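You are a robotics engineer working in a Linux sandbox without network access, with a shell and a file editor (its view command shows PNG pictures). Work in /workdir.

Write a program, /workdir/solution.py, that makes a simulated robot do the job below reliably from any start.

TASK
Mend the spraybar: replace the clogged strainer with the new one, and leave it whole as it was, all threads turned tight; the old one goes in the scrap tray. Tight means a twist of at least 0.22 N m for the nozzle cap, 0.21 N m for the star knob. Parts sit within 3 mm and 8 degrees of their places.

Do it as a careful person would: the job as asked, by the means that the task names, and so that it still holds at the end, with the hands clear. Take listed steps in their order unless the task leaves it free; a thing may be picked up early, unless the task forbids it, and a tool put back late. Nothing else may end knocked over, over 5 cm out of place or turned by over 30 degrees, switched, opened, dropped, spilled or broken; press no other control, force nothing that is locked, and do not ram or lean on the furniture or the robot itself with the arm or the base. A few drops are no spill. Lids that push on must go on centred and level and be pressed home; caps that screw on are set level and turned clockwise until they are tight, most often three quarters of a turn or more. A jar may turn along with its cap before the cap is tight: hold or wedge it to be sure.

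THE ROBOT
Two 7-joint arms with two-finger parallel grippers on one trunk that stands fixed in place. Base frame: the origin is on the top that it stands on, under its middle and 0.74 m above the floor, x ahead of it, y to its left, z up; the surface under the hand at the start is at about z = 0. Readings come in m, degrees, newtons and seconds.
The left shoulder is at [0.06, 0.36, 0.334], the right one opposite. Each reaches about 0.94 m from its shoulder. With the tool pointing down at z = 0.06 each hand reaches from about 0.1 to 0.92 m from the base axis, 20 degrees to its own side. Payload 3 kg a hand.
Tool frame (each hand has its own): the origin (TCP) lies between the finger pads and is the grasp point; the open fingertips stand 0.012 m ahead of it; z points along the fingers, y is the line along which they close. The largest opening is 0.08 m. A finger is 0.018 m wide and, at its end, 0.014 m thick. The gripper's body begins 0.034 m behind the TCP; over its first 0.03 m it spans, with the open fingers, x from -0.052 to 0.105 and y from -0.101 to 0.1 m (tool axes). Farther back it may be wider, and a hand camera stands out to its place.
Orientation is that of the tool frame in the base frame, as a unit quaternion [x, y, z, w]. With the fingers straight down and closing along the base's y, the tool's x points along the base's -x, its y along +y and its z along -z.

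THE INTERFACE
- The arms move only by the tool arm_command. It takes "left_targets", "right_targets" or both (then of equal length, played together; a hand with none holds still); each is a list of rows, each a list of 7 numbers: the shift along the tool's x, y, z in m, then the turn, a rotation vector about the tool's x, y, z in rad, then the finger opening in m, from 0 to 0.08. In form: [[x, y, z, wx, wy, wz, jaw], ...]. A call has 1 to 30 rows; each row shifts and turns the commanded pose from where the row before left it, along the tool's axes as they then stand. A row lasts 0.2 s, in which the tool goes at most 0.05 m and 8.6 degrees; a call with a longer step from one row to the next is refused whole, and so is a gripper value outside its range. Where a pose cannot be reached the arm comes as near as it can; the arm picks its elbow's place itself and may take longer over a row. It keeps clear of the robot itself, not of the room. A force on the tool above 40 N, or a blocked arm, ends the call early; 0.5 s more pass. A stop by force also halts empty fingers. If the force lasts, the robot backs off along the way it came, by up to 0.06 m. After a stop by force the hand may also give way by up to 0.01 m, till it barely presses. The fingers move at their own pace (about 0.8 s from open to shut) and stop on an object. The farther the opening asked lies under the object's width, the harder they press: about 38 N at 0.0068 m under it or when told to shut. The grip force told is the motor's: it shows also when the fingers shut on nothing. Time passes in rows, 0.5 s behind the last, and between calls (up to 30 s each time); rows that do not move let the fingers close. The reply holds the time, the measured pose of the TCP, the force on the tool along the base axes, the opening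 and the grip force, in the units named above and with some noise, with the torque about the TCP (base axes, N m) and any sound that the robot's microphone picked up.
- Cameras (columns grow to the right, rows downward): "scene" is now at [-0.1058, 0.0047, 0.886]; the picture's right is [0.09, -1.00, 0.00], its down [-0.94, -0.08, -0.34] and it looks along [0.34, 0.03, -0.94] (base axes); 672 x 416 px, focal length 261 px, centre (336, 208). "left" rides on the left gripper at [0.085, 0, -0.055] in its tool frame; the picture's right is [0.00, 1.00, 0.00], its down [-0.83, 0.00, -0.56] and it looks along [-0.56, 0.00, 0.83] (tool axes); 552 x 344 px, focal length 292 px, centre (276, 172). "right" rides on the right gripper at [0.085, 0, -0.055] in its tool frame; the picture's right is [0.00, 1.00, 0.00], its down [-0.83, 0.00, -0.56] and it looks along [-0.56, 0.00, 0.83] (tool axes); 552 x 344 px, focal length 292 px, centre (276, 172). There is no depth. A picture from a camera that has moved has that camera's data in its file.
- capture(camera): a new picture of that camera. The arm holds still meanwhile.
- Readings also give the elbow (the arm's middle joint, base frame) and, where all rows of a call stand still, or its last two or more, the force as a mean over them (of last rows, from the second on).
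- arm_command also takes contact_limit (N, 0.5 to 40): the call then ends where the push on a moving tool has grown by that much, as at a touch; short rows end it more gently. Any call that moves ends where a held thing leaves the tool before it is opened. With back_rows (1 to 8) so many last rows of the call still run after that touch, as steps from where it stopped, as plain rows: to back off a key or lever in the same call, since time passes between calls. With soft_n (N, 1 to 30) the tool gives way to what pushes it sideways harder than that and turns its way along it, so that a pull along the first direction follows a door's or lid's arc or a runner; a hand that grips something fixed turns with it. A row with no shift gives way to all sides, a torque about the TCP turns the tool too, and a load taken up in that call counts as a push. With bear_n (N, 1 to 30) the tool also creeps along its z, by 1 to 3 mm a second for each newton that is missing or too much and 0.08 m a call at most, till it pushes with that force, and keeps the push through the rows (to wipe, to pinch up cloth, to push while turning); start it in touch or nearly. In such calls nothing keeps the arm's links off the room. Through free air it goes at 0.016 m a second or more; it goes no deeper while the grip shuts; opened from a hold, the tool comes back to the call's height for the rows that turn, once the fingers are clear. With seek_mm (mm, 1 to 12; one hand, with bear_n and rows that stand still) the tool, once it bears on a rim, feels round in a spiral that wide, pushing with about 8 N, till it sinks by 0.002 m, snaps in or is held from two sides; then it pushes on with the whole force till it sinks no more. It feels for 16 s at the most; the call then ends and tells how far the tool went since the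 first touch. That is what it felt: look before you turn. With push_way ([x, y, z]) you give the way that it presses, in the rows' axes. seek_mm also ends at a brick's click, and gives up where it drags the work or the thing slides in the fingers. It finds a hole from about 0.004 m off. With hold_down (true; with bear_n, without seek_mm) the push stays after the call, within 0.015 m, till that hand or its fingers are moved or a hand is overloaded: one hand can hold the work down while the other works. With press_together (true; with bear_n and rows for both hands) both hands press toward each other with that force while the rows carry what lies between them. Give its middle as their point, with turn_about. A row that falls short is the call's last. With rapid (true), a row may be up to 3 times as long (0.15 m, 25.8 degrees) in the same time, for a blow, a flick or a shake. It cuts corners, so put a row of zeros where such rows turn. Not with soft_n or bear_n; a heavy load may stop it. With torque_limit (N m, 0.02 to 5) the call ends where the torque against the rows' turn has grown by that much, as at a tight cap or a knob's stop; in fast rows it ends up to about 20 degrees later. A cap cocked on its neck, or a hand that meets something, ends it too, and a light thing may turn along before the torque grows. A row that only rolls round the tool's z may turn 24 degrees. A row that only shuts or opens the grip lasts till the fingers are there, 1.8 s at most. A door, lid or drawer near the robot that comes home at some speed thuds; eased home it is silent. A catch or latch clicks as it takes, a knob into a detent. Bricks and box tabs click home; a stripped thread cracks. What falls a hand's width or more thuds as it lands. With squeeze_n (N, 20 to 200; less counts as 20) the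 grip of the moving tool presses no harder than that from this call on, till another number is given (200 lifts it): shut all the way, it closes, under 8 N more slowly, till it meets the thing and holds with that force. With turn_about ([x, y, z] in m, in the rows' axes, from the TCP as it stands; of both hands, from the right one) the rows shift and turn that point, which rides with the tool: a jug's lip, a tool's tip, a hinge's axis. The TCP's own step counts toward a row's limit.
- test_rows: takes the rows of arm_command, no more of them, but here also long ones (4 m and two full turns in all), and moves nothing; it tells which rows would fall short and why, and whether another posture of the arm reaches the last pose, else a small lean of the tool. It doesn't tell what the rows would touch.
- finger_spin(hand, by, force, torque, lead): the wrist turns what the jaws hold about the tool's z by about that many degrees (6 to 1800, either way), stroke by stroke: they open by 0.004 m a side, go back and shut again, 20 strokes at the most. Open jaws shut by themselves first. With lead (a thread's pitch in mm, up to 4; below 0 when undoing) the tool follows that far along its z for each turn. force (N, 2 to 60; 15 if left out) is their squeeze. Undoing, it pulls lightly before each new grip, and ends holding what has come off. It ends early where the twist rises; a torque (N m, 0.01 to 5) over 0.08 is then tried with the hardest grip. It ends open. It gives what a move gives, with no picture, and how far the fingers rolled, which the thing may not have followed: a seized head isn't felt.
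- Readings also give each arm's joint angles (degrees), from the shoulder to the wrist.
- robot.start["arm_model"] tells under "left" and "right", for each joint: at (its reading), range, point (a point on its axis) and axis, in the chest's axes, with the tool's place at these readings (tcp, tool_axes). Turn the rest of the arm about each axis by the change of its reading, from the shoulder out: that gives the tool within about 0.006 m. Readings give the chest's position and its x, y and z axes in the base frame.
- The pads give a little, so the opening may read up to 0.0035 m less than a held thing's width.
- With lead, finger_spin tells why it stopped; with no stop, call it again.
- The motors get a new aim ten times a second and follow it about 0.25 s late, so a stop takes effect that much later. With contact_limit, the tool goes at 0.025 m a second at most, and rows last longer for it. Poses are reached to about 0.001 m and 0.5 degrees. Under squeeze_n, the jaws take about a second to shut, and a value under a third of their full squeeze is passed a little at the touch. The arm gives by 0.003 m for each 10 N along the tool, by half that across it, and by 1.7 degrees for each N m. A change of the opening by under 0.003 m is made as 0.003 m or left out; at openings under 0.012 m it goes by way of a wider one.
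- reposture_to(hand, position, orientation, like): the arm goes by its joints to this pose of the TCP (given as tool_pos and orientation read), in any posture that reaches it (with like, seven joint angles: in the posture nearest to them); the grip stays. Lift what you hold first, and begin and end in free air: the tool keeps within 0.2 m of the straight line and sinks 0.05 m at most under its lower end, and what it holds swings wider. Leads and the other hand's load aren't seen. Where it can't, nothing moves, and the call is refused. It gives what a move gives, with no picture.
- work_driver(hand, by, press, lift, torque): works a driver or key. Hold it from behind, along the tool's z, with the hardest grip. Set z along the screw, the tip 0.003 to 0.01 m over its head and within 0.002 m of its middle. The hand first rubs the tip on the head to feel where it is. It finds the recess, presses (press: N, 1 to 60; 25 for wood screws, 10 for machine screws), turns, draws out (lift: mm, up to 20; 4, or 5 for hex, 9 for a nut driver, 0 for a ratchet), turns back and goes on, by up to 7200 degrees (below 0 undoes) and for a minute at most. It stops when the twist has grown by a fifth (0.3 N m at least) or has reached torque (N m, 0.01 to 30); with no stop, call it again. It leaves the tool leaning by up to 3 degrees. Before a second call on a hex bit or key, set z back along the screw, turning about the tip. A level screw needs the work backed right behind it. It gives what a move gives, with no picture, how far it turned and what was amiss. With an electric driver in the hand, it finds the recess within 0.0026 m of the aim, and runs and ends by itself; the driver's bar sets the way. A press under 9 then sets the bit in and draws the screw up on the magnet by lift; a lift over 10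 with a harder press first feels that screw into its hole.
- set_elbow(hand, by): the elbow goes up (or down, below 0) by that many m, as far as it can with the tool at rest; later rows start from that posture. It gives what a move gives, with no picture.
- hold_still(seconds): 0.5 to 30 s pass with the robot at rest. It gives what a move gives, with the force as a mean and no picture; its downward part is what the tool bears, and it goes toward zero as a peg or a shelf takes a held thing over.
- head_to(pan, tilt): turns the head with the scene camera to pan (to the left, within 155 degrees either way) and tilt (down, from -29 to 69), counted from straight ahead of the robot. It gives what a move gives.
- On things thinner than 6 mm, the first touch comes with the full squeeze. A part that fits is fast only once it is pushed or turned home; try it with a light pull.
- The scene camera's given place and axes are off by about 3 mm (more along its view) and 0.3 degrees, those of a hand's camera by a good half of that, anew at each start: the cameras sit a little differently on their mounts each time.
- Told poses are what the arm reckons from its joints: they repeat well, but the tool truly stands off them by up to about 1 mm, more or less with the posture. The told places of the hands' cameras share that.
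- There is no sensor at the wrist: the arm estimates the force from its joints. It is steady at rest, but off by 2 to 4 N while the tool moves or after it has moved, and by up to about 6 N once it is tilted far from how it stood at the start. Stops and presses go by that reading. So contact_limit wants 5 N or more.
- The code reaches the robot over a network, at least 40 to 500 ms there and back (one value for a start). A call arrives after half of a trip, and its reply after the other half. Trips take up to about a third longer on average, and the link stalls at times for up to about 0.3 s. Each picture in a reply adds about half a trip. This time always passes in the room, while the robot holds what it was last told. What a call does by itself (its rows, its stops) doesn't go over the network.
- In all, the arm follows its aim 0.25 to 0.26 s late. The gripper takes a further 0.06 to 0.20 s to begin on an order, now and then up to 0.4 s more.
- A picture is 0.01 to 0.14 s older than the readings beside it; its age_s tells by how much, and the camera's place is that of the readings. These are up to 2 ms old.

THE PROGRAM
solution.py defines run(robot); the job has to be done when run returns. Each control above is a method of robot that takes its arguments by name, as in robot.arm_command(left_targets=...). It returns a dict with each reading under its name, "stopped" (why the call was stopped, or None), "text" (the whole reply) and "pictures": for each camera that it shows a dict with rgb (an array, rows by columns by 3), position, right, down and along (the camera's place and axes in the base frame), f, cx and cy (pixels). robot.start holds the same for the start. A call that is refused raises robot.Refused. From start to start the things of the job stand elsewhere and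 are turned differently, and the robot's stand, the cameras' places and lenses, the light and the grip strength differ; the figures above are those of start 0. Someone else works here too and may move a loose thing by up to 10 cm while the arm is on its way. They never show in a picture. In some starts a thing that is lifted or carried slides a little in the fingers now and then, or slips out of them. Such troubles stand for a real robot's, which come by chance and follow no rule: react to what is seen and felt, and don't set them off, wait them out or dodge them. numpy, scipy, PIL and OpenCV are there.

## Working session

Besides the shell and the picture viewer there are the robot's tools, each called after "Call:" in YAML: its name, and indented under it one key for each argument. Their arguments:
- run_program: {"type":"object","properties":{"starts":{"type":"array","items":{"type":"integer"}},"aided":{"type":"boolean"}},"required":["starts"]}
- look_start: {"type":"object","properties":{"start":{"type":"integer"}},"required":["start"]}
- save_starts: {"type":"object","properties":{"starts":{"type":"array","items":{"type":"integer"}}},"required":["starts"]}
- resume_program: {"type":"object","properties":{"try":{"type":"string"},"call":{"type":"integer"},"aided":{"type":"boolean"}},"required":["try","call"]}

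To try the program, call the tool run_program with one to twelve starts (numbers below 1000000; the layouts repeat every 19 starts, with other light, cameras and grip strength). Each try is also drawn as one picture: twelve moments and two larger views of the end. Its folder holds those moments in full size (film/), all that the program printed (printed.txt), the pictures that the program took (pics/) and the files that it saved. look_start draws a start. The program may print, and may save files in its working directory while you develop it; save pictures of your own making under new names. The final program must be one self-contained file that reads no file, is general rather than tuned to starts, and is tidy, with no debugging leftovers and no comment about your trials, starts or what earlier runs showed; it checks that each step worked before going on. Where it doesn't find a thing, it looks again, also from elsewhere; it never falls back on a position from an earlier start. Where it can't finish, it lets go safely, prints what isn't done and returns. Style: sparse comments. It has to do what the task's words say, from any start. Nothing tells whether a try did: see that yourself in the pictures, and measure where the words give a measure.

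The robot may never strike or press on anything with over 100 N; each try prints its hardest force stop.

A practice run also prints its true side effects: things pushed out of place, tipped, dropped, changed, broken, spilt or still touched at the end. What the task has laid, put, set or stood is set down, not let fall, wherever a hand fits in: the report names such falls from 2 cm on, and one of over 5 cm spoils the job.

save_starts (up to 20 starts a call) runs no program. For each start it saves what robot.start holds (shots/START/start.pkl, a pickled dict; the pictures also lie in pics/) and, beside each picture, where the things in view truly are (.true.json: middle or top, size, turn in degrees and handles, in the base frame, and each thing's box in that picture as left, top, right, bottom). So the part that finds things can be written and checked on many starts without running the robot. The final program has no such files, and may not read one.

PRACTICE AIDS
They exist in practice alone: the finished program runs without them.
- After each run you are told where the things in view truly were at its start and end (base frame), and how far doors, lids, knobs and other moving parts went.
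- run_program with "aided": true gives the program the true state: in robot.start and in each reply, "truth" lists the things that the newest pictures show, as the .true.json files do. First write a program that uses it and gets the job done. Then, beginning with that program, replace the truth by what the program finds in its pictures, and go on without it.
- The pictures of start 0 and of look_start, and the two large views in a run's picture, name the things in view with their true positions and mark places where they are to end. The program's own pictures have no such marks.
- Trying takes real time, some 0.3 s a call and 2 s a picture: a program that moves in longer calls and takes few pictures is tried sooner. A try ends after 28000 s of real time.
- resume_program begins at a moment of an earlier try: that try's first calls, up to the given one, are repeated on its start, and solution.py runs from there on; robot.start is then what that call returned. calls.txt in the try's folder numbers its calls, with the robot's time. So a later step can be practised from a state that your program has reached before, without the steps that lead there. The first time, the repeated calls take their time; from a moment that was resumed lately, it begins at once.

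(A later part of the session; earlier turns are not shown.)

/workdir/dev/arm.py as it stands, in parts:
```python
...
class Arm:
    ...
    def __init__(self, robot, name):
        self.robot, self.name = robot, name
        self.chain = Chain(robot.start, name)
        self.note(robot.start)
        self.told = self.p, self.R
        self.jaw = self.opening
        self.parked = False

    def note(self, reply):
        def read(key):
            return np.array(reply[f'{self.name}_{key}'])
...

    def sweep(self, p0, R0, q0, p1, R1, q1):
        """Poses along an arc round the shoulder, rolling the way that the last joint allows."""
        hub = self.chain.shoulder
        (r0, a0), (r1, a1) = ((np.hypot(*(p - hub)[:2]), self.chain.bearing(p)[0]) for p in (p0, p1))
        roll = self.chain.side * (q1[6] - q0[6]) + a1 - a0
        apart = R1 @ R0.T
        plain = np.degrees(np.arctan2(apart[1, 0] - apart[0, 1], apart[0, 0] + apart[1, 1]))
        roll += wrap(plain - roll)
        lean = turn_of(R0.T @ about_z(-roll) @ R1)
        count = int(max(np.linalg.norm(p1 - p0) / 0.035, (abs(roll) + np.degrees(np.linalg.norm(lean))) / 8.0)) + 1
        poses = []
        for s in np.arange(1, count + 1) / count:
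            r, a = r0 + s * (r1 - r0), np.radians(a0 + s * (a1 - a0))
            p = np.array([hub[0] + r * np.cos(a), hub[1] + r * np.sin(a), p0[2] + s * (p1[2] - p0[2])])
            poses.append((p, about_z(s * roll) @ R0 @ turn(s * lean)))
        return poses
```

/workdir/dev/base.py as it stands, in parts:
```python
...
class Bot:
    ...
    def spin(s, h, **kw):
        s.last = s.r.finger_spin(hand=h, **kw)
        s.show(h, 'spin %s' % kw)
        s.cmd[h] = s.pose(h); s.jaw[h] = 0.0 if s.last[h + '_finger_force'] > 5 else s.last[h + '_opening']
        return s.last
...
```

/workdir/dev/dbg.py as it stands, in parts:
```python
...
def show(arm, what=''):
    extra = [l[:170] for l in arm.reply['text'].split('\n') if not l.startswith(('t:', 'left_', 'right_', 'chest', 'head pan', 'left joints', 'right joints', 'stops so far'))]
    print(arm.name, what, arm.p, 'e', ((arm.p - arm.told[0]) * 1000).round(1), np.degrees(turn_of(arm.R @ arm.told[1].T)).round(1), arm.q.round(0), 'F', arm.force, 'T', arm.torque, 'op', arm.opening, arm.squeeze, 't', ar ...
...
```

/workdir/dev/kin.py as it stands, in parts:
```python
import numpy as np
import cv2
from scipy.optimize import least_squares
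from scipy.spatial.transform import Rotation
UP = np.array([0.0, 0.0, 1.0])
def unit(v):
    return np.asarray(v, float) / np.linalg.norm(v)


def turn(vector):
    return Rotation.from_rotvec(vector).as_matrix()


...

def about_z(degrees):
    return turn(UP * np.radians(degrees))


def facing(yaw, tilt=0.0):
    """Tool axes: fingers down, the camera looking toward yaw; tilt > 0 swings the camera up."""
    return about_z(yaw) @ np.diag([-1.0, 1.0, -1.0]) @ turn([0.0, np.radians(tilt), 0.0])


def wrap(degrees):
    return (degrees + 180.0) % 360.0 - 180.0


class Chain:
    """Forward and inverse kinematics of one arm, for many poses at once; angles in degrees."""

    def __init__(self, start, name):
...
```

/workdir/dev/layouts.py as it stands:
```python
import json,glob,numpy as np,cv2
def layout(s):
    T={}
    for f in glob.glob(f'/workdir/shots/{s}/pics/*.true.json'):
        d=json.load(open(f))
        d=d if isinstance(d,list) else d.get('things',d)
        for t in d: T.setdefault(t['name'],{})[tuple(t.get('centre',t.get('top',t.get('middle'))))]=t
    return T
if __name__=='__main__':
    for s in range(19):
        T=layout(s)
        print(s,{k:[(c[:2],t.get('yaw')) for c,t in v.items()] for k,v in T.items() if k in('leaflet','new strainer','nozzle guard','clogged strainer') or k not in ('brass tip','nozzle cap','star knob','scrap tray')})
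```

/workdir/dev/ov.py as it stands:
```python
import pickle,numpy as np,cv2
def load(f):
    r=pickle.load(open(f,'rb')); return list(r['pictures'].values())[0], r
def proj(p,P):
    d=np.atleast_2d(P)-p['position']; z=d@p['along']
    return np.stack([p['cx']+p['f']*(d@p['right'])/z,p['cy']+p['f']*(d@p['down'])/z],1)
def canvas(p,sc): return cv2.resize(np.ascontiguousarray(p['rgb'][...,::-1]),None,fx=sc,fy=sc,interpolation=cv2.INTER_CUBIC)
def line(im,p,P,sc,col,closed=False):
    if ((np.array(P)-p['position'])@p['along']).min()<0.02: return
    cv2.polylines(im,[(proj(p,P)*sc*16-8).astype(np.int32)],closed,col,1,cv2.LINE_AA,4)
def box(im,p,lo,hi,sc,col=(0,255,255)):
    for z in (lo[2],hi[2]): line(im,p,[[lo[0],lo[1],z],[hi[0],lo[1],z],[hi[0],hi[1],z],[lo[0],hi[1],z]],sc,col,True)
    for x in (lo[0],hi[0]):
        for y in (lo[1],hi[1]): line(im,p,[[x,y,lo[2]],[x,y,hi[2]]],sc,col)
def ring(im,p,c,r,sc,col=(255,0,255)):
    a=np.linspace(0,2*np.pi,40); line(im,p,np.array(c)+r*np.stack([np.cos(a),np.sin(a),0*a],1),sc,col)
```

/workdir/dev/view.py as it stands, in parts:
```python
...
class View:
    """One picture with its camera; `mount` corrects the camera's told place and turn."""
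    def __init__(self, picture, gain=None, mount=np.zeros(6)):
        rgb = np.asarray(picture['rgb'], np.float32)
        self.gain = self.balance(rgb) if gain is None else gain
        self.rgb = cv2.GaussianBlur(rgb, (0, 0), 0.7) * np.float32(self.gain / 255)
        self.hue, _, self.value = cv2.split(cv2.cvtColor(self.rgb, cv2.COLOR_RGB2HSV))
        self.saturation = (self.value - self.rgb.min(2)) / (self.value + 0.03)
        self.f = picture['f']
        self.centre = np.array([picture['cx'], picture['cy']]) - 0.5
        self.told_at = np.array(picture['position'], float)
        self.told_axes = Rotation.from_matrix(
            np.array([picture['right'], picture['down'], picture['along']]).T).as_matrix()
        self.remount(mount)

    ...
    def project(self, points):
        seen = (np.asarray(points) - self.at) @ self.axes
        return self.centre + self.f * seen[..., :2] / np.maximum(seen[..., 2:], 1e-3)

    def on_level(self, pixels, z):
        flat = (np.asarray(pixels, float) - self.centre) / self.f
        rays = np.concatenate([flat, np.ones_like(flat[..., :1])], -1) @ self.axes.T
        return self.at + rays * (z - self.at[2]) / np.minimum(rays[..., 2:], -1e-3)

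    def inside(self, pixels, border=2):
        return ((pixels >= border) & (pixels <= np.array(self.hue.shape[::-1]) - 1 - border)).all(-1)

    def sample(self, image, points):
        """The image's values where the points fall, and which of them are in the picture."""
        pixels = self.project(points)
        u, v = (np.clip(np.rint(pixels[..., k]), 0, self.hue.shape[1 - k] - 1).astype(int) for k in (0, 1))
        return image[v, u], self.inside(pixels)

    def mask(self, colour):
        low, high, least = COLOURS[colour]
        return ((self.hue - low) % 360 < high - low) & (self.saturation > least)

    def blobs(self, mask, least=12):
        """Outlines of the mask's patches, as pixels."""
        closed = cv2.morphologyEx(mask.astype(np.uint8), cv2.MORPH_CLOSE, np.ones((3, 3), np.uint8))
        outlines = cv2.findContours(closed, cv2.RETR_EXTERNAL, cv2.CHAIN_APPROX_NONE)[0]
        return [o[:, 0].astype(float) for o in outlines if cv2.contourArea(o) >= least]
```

```bash
cd /workdir && python - <<'E'
import re
s=open('dev/kin.py').read()
s=s.replace("import numpy as np\nimport cv2\n","from dataclasses import dataclass, replace\n\nimport cv2\nimport numpy as np\n")
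s=s.replace('''def about_z(degrees):
    return turn(UP * np.radians(degrees))
''','''def about_z(degrees):
    return turn(np.multiply.outer(np.radians(degrees), UP))


def about_y(degrees):
    return turn(np.multiply.outer(np.radians(degrees), [0.0, 1.0, 0.0]))


def heading(vector):
    return np.degrees(np.arctan2(vector[1], vector[0]))


def apart(a, b):
    """The level distance between points."""
    return np.linalg.norm((np.asarray(a) - b)[..., :2], axis=-1)
''').replace("@ turn([0.0, np.radians(tilt), 0.0])","@ about_y(tilt)")
open('dev/kin.py','w').write(s)
s=open('dev/arm.py').read()
s=s.replace("apart = R1 @ R0.T","change = R1 @ R0.T").replace("apart[1, 0] - apart[0, 1], apart[0, 0] + apart[1, 1]","change[1, 0] - change[0, 1], change[0, 0] + change[1, 1]")
s=s.replace("        self.parked = False\n","        self.gain = self.mount = None\n")
s=s.replace('''    def sweep(self''','''    def spin(self, **options):
        reply = self.note(self.robot.finger_spin(hand=self.name, **options))
        self.told = self.p, self.R
        self.jaw = 0.0 if self.squeeze > 5 else self.opening
        return reply['text']

    def look(self):
        picture = self.robot.capture(camera=self.name)['pictures'][self.name]
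        view = View(picture, self.gain, np.zeros(6) if self.mount is None else self.mount)
        self.gain = view.gain
        return view

    def sweep(self''')
open('dev/arm.py','w').write(s)
s=open('dev/view.py').read()
s=s.replace('''        self.saturation = (self.value - self.rgb.min(2)) / (self.value + 0.03)
''','''        self.white = self.rgb.min(2)
        self.saturation = (self.value - self.white) / (self.value + 0.03)
''')
s=s.replace('''        return ((self.hue - low) % 360 < high - low) & (self.saturation > least)
''','''        mask = ((self.hue - low) % 360 < high - low) & (self.saturation > least)
        chroma = (self.value - self.white) * mask
        return mask & (chroma > 0.42 * cv2.dilate(chroma, np.ones((5, 5), np.uint8)))
''')
open('dev/view.py','w').write(s)
E
cat > dev/parts.py <<'E'


@dataclass(frozen=True)
class Kind:
    """The shape of a thing; heights count along its axis from its foot."""
    height: float
    radius: float
    colour: str = ''
    length: float = 0.0   # of things that aren't round
    rings: tuple = ()     # (height, radius) of the circles that outline its coloured portion
    grip: float = 0.0     # height of the TCP in an upright grip
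    lowest: float = 0.0   # height that the fingertips stay above
    width: float = 0.0    # between the jaws
    seat: float = 0.0     # height of its foot over the bench when it is in place
    entry: float = 0.0    # how far above that it first meets the bar
    thread: float = 0.0   # how far above that its thread starts
    pitch: float = 0.0    # mm a turn
    lying: tuple = ()     # slope of its axis and height of its foot when it lies on its side


KNOB = Kind(0.018, 0.016, 'gold', rings=((0.018, 0.008),), grip=0.016, lowest=0.003, width=0.031,
            seat=0.096, entry=0.010, thread=0.007, pitch=1.25)
CAP = Kind(0.029, 0.017, 'gold', rings=((0.0, 0.017), (0.025, 0.017), (0.029, 0.013)), grip=0.023, lowest=0.008,
           width=0.034, seat=0.061, entry=0.041, thread=0.008, pitch=3.0, lying=(0, 0.017))
TIP = Kind(0.024, 0.0105, 'gold', rings=((0.0, 0.004), (0.005, 0.0105), (0.008, 0.0105), (0.021, 0.0063), (0.024, 0.0045)),
           grip=0.0215, lowest=0.009, width=0.0125, seat=0.078, entry=0.005, lying=(-15, 0.012))
STRAINER = Kind(0.034, 0.0105, 'blue', rings=((0.026, 0.0105), (0.034, 0.0105)), grip=0.0375, lowest=0.02,
                width=0.021, seat=0.049, entry=0.026, lying=(8, 0.0067))
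CLOGGED = replace(STRAINER, colour='brown', grip=0.0388, lowest=0.0266)
GUARD = Kind(0.013, 0.025, length=0.412, grip=0.014, lowest=0.0015, width=0.05, seat=0.083, entry=0.023)
TRAY = Kind(0.028, 0.055, 'red', length=0.13)
BLOCK = Kind(0.03, 0.035, 'wood', length=0.09)

STUDS = np.array([-0.188, 0.188])
NOZZLES = np.array([-0.135, -0.045, 0.045, 0.135])


def circle(radius, z=0.0, count=24):
    angles = np.arange(count) * 2 * np.pi / count
    return np.stack([radius * np.cos(angles), radius * np.sin(angles), np.full(count, z)], 1)


def lattice(*ranges):
    return np.stack(np.meshgrid(*ranges, indexing='ij'), -1).reshape(-1, len(ranges))


class Part:
    """A loose thing: where its foot is, how it is turned, and where on the bar it belongs."""

    def __init__(self, name, kind):
        self.name, self.kind = name, kind
        self.foot, self.axes, self.seat, self.mounted = None, np.eye(3), None, False
        self.half = np.array([kind.length / 2 or kind.radius, kind.radius, kind.height / 2])
        x, y, levels = self.half[0], self.half[1], (0.0, kind.height)
        if kind.length:
            self.skin = lattice(np.linspace(-x, x, 25), [-y, 0, y], [0.0])
            self.outline = lattice([-x + 0.002, x - 0.002], [-y + 0.002, y - 0.002], levels)
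        else:
            self.skin = np.vstack([circle(y, z, 8) for z in levels])
            self.outline = np.vstack([circle(r, z) for z, r in kind.rings])

    def assign(self, place, axes, mounted=True):
        self.seat, self.seat_axes = np.array([place[0], place[1], self.kind.seat]), axes
        if mounted:
            self.foot, self.axes, self.mounted = self.seat, axes, True
        return self

    @property
    def middle(self):
        return self.foot + self.axes[:, 2] * self.half[2]

    @property
    def upright(self):
        return self.axes[2, 2] > 0.95

    def box(self):
        return self.middle, self.axes, self.half
E
cat > dev/find.py <<'E'


DIRECTIONS = circle(1.0)[:, :2]
BLEED = -0.2


def fit_outline(view, patch, part, pose_of, start, spread):
    """Fits the pose's parameters so that the part's outline matches the patch; gives them and the misfit."""
    reach = patch @ DIRECTIONS.T
    usable = view.inside(patch[reach.argmax(0)])
    if usable.sum() < 12:
        return np.array(start), np.inf

    def misses(x):
        foot, axes = pose_of(x)
        model = (view.project(foot + part.outline @ axes.T) @ DIRECTIONS.T).max(0)
        return np.r_[(model + BLEED - reach.max(0))[usable], (x - start) / spread]

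    fit = least_squares(misses, start, loss='soft_l1', f_scale=0.7, x_scale=spread, max_nfev=30)
    size = np.ptp(reach, axis=0).mean()
    return fit.x, np.abs(fit.fun[:-len(start)]).mean() / (0.6 + 0.02 * size)


def resting_poses(kind):
    """(Slope of the axis, height of the foot, headings to try) for each way that it can rest."""
    ways = [(90, 0.0, (0, 60, 120) if kind.length else (0,))]
    if kind.lying:
        ways.append((*kind.lying, range(0, 360, 60)))
    return ways


def find_resting(view, part, near=None, within=np.inf, others=()):
    """(Misfit, foot, axes) of the patch that looks most like the part on the bench."""
    best = np.inf, None, None
    taken = [(view.project(point), view.f * radius / np.linalg.norm(point - view.at)) for point, radius in others]
    span_of = np.linalg.norm(np.ptp(part.outline, axis=0))
    for patch in view.blobs(view.mask(part.kind.colour)):
        centre = (patch.min(0) + patch.max(0)) / 2
        place = view.on_level(centre, part.outline[:, 2].mean())
        size = np.linalg.norm(np.ptp(patch, axis=0)) * ((place - view.at) @ view.axes[:, 2]) / view.f
        if not 0.5 < size / span_of < 1.6 or (near is not None and apart(place, near) > within):
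            continue
        if any(np.linalg.norm(centre - pixel) < radius for pixel, radius in taken):
            continue
        for slope, z, headings in resting_poses(part.kind):
            def pose_of(x):
                axes = about_z(x[2]) @ about_y(90 - slope)
                return np.array([x[0], x[1], z]) - axes[:, 2] * [1, 1, 0] * part.outline[:, 2].mean(), axes
            for start in headings:
                x, misfit = fit_outline(view, patch, part, pose_of, [*place[:2], start], [0.1, 0.1, 400.0])
                misfit += 0.0 if slope == 90 else 0.15
                if misfit < best[0]:
                    best = misfit, *pose_of(x)
    return best


def patch_at(view, part, foot, axes, margin):
    """The largest patch of the part's colour within the margin round where it should show."""
    pixels = view.project(foot + part.outline @ axes.T)
    grow = view.f * margin / ((foot - view.at) @ view.axes[:, 2])
    window = np.zeros(view.hue.shape, np.uint8)
    corners = (pixels[:, None] + grow * DIRECTIONS).reshape(-1, 2).clip(-2000, 2000)
    cv2.fillConvexPoly(window, cv2.convexHull(corners.astype(np.int32)), 1)
    return max(view.blobs(view.mask(part.kind.colour) & (window > 0)), key=len, default=None)


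def find_level(view, part, foot, margin=0.008):
    """The foot of an upright part near the given one and at its height, and the misfit."""
    patch = patch_at(view, part, foot, np.eye(3), margin)
    if patch is None:
        return foot, np.inf
    x, misfit = fit_outline(view, patch, part, lambda x: (foot + [*x, 0], np.eye(3)), [0.0, 0.0], [0.1, 0.1])
    return foot + [*x, 0], misfit


def slid(p, R, foot, axes, x):
    """The pose of a held part after it slid along the tool's x and z and swung about its y by x."""
    x = np.asarray(x)
    swing = R @ about_y(x[..., 2]) @ R.T
    pivot = p + 0.005 * R[:, 2]
    return pivot + swing @ (foot - pivot) + x[..., :1] * R[:, 0] + x[..., 1:2] * R[:, 2], swing @ axes


def find_bar(view):
    """(Count of brass spots that fit, middle, heading) for the row of knobs and tips."""
    spots = [view.on_level(p.mean(0), 0.104) for p in view.blobs(view.mask('gold'), 8) if len(p) < 70]
    marks = np.sort(np.r_[STUDS, NOZZLES])
    best = 0, None, None
    for a, b in permutations(spots, 2):
        along = unit(b - a)
        for first, second in combinations(marks, 2):
            if along[1] > 0 and second - first > 0.2 and abs(apart(a, b) - second + first) < 0.012:
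                middle = (a + b) / 2 - along * (first + second) / 2
                miss = apart((middle + np.outer(marks, along))[:, None], np.array(spots)).min(1)
                count = np.maximum(0, 1 - (miss / 0.012) ** 2).sum()
                if count > best[0]:
                    best = count, middle * [1, 1, 0], heading(along)
    return best


def edge_match(view, feet, axes, edges, gap, signed=True, lowest_row=np.inf):
    """For each pose, the summed step in whiteness across the edges (point, outward) that are in view."""
    points, outside = (feet[:, None] + e @ axes.transpose(0, 2, 1) for e in (edges[0], edges[0] + 0.001 * edges[1]))
    pixels = view.project(points)
    across = view.project(outside) - pixels
    across *= gap / (np.linalg.norm(across, axis=-1, keepdims=True) + 1e-9)
    inner, outer = (view.lookup(view.white, pixels + way * across) for way in (-1, 1))
    step = (inner - outer) / (inner + outer + 0.05)
    seen = view.inside(pixels, gap) & ((pixels[..., 1] < lowest_row) | (np.abs(pixels[..., 0] - view.centre[0]) < 70))
    step = np.tanh(step / 0.1) if signed else np.tanh(np.abs(step) / 0.06)
    return (step * seen).sum(1), seen.sum(1)


def climb(score, start, steps, reach, rounds):
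    """Searches a grid of parameters for the best score, then ever finer ones round the best."""
    best, steps = np.array(start, float), np.array(steps, float)
    for level in range(rounds):
        grid = best + lattice(*[np.arange(-n, n + 1) for n in (reach if level == 0 else (2, 2, 2))]) * steps / 2 ** level
        scores = np.concatenate([score(chunk, level) for chunk in np.array_split(grid, len(grid) // 1500 + 1)])
        best = grid[scores.argmax()]
    return best, scores.max()


def line_edge(a, b, outward, count):
    return np.linspace(a, b, count), np.tile(np.array(outward, float), (count, 1))


def joined(edges):
    return tuple(np.vstack(column) for column in zip(*edges))


LEAFLET_SLOPE = np.array([0.0, -0.134, 0.265])
LEAFLET_EDGES = joined([line_edge((-0.205, 0, 0), (0.205, 0, 0), (0, 1, 0), 24)] + [
    line_edge((x, 0, 0), 0.45 * LEAFLET_SLOPE + (x, 0, 0), (np.sign(x), 0, 0), 9) for x in (-0.21, 0.21)])
GUARD_EDGES = joined(
    [line_edge((-0.2, y, 0.013), (0.2, y, 0.013), (0, np.sign(y), 0), 40) for y in (-0.025, 0.025)]
    + [line_edge((x, -0.02, 0.013), (x, 0.02, 0.013), (np.sign(x), 0, 0), 10) for x in (-0.206, 0.206)]
    + [(circle(r, 0.013, 20) + (x, 0, 0), -circle(1.0, 0, 20)) for xs, r in ((NOZZLES, 0.009), (STUDS, 0.0065)) for x in xs])


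def flat_poses(x):
    return x * [1, 1, 0], about_z(x[:, 2])


def find_leaflet(views, middle, axes):
    """Pose of the standing leaflet's lower edge behind the bar, or None."""
    def score(x, level):
        return sum(edge_match(view, *flat_poses(x), LEAFLET_EDGES, max(1.5, 6 / 2 ** level), lowest_row=240)[0]
                   for view in views)
    start = middle - 0.2 * axes[:, 1]
    x, match = climb(score, [*start[:2], heading(axes[:, 0])], [0.016, 0.016, 4.0], (11, 16, 9), 4)
    return (x * [1, 1, 0], about_z(x[2])) if match > 20 else None


def find_guard(view, foot, axes, within):
    """(Share of its edges that show, foot, axes) of the guard on the bench."""
    scale = np.linalg.norm(foot - view.at) / view.f
    step = max(within / 14, 1.5 * scale)

    def score(x, level):
        total, count = edge_match(view, *flat_poses(x), GUARD_EDGES, max(1.5, 0.8 * step / scale / 2 ** level), lowest_row=240)
        return total / (count + 20)
    reach = int(within / step) + 1
    x, match = climb(score, [*foot[:2], heading(axes[:, 0])], [step, step, np.degrees(step / 0.15)], (reach,) * 3, 5)
    return match, x * [1, 1, 0], about_z(x[2])
E
python - <<'E'
s=open('/workdir/dev/view.py').read()
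a=s.index('    def sample('); b=s.index('    def mask(')
s=s[:a]+'''    def lookup(self, image, pixels):
        return map_coordinates(image, [pixels[..., 1], pixels[..., 0]], order=1, mode='nearest')

'''+s[b:]
open('/workdir/dev/view.py','w').write(s)
s=open('/workdir/dev/kin.py').read()
s=s.replace("from dataclasses import dataclass, replace\n","from dataclasses import dataclass, replace\nfrom itertools import combinations, permutations\n").replace("from scipy.optimize","from scipy.ndimage import map_coordinates\nfrom scipy.optimize")
open('/workdir/dev/kin.py','w').write(s)
E
cat > dev/lib.sh <<'E'
cd /workdir/dev && cat kin.py view.py arm.py parts.py find.py room.py $( [ -f job.py ] && echo job.py ) > lib.py
E
sh dev/lib.sh; cat > /tmp/t.py <<'E'
import sys,time; sys.path.insert(0,'/workdir/dev')
from ov import load
from lib import *
from layouts import layout
np.set_printoptions(precision=1,suppress=True,linewidth=200)
for s in (0,2,3,9,10,11):
    T=layout(s); b=np.array(list(T['nozzle guard'])[0])
    V=[View(load(f'/workdir/runs/012_start{s}/snap0{n}_survey.pkl')[0]) for n in range(4)]
    t=time.time(); bars=[find_bar(v) for v in V]; c,m,h=max(bars,key=lambda x:x[0])
    print(s,'bar',[round(x[0],1) for x in bars],(m-b)[:2]*1e3,round(h,1),'%.1fs'%(time.time()-t),end=' ')
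    t=time.time(); l=find_leaflet(V,m,about_z(h)); L=list(T['leaflet'].values())[0]
    print('leaflet',((l[0]-0.0965*l[1][:,1])-L['centre'])[:2]*1e3,round(heading(l[1][:,0])-180-L['yaw'],1),'%.1fs'%(time.time()-t))
    for name,k in(('tray',TRAY),('block',BLOCK),('new',STRAINER)):
        P=Part(name,k); t=time.time(); out=[]
        for v in V:
            e,f,a=find_resting(v,P)
            if f is not None: out.append('%.2f %s z%.1f h%.0f'%(e,((f+a[:,2]*k.height/2)[:2]*1e3).round(),a[2,2],heading(a[:,0])))
        print('   ',name,out,'%.1fs'%(time.time()-t), list(T.get('new strainer',[])) if name=='new' else '')
E
python /tmp/t.py
```

```text
0 bar [np.float64(2.0), np.float64(4.9), 0, np.float64(4.7)] [ 0.4 -1. ] 90.2 0.0s leaflet [1. 1.] -0.3 0.4s
    tray ['0.25 [ 210. -338.] z1.0 h2', '0.48 [ 212. -336.] z1.0 h1'] 0.0s 
    block ['1.89 [ 677. -561.] z1.0 h-14', '0.17 [199. 291.] z1.0 h1', '0.23 [201. 287.] z1.0 h1', '0.24 [200. 289.] z1.0 h-0'] 0.1s 
    new ['0.19 [201. 362.] z1.0 h53', '0.22 [203. 362.] z1.0 h2', '0.29 [202. 362.] z1.0 h79'] 0.3s [(0.202, 0.363, 0.017)]
2 bar [np.float64(1.9), np.float64(5.1), 0, np.float64(5.1)] [-1.9  1.7] 89.8 0.0s leaflet [ 3.  -2.5] -0.2 0.4s
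    tray ['0.45 [ 314. -236.] z1.0 h0', '0.40 [ 314. -236.] z1.0 h-1', '0.21 [ 309. -238.] z1.0 h-1'] 0.0s 
    block ['3.20 [ 809. -462.] z1.0 h81', '1.11 [304. 391.] z1.0 h1', '0.19 [300. 390.] z1.0 h-0', '0.23 [302. 390.] z1.0 h-1'] 0.1s 
    new ['0.18 [269. 469.] z1.0 h16', '0.21 [269. 468.] z1.0 h0'] 0.1s [(0.268, 0.469, 0.017)]
3 bar [0, np.float64(4.0), 0, np.float64(4.2)] [-0.6 10.6] 90.0 0.0s leaflet [0.9 6.7] 0.5 0.4s
    tray ['0.25 [ 209. -286.] z1.0 h1', '0.37 [ 210. -286.] z1.0 h-1'] 0.0s 
    block ['2.36 [ 693. -516.] z1.0 h76', '0.65 [200. 343.] z1.0 h2', '0.16 [198. 345.] z1.0 h1', '0.19 [198. 348.] z1.0 h0'] 0.1s 
    new ['0.34 [108. 196.] z1.0 h16', '0.28 [107. 202.] z1.0 h172'] 0.1s [(0.108, 0.195, 0.017)]
9 bar [0, np.float64(5.2), np.float64(2.0), np.float64(5.1)] [ 2.3 -1.2] 90.2 0.0s leaflet [ 6.2 -1.1] -0.8 0.4s
    tray ['0.23 [ 263. -234.] z1.0 h-1', '0.28 [ 262. -236.] z1.0 h0'] 0.0s 
    block ['2.74 [ 753. -460.] z1.0 h81', '0.89 [254. 394.] z1.0 h2', '0.25 [251. 389.] z1.0 h1', '0.27 [252. 389.] z1.0 h-1'] 0.1s 
    new ['0.20 [320. 234.] z1.0 h33', '0.34 [318. 230.] z1.0 h10', '0.41 [319. 231.] z1.0 h-0'] 0.2s []
10 bar [0, np.float64(5.3), np.float64(2.5), np.float64(5.3)] [-2.7  3.5] 89.8 0.0s leaflet [-1.3 -0.8] 0.3 0.4s
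    tray ['0.26 [ 261. -236.] z1.0 h-1', '0.43 [ 262. -239.] z1.0 h-1'] 0.0s 
    block ['2.73 [ 752. -462.] z1.0 h81', '1.07 [251. 390.] z1.0 h4', '0.17 [248. 393.] z1.0 h-1', '0.20 [249. 391.] z1.0 h-1'] 0.1s 
    new ['0.56 [224. 262.] z1.0 h47', '0.71 [220. 268.] z1.0 h-16', '0.19 [222. 266.] z1.0 h-19'] 0.2s [(0.223, 0.265, 0.017)]
11 bar [np.float64(1.8), np.float64(5.2), 0, np.float64(5.3)] [0.6 2.2] 90.1 0.0s leaflet [2.5 0.4] -0.4 0.4s
    tray ['0.21 [ 260. -235.] z1.0 h-0', '0.35 [ 262. -234.] z1.0 h-1'] 0.0s 
    block ['2.67 [ 751. -459.] z1.0 h81', '0.23 [175. 325.] z1.0 h-13', '0.30 [174. 322.] z1.0 h-11', '0.22 [175. 323.] z1.0 h-12'] 0.1s 
    new ['0.64 [257. 357.] z0.1 h165', '0.89 [232. 362.] z0.1 h-16'] 0.1s [(0.233, 0.361, 0.009)]
```

```bash
cd /workdir && cat > /tmp/t.py <<'E'
import sys,time; sys.path.insert(0,'/workdir/dev')
from ov import load
from lib import *
T=[]
def tile(f,kind,foot,axes=np.eye(3),half=55,fit=True):
    p,r=load('/workdir/runs/'+f+'.pkl'); v=View(p); P=Part('',kind); foot=np.array(foot)
    e=0
    if fit: foot,e=find_level(v,P,foot)
    px=v.project(foot+P.outline@axes.T); c=px.mean(0); sc=330/2/half
    M=np.array([[sc,0,165-c[0]*sc],[0,sc,165-c[1]*sc]])
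    im=cv2.warpAffine(np.ascontiguousarray(p['rgb'][...,::-1]),M,(330,330),flags=cv2.INTER_CUBIC)
    im2=im.copy(); m=cv2.warpAffine(v.mask(kind.colour).astype(np.uint8),M,(330,330),flags=cv2.INTER_NEAREST)
    im2[m>0]=im2[m>0]//2+np.array([0,100,0],np.uint8)
    cv2.polylines(im2,[cv2.convexHull((px*sc+M[:,2]).astype(np.int32))],True,(0,0,255),1)
    cv2.putText(im2,'%.2f'%e,(5,20),0,.6,(255,255,255),2)
    T.append(np.vstack([im,im2]))
A=about_z(0)@about_y(82)
for n in('08','09','10'): tile(f'012_start11/snap{n}_knob',STRAINER,np.array([.233,.361,.009])-.017*A[:,2],A,45,False)
tile('012_start10/snap09_knob',STRAINER,[.223,.265,0],half=45)
tile('008_start4/snap02_cap',STRAINER,[.21,.078,0],half=45)
tile('008_start4/snap05_cap',CAP,[.44,.198,0],half=65)
tile('008_start4/snap11_tip',TIP,[.469,.151,0],half=45)
tile('008_start4/snap06_tip',TIP,[.31,.145,.078],half=45)
tile('008_start4/snap12_old',CLOGGED,[.31,.145,.049],half=45)
tile('008_start4/snap13_old',CLOGGED,[.31,.145,.049],half=45)
tile('008_start4/snap00_cap',CAP,[.31,.145,.061],half=90)
tile('008_start4/snap11_tip',KNOB,[.442,.101,0],half=65)
cv2.imwrite('/tmp/m.png',np.vstack([np.hstack(T[:6]),np.hstack(T[6:])]))
E
python /tmp/t.py
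```

```text
(no output)
```

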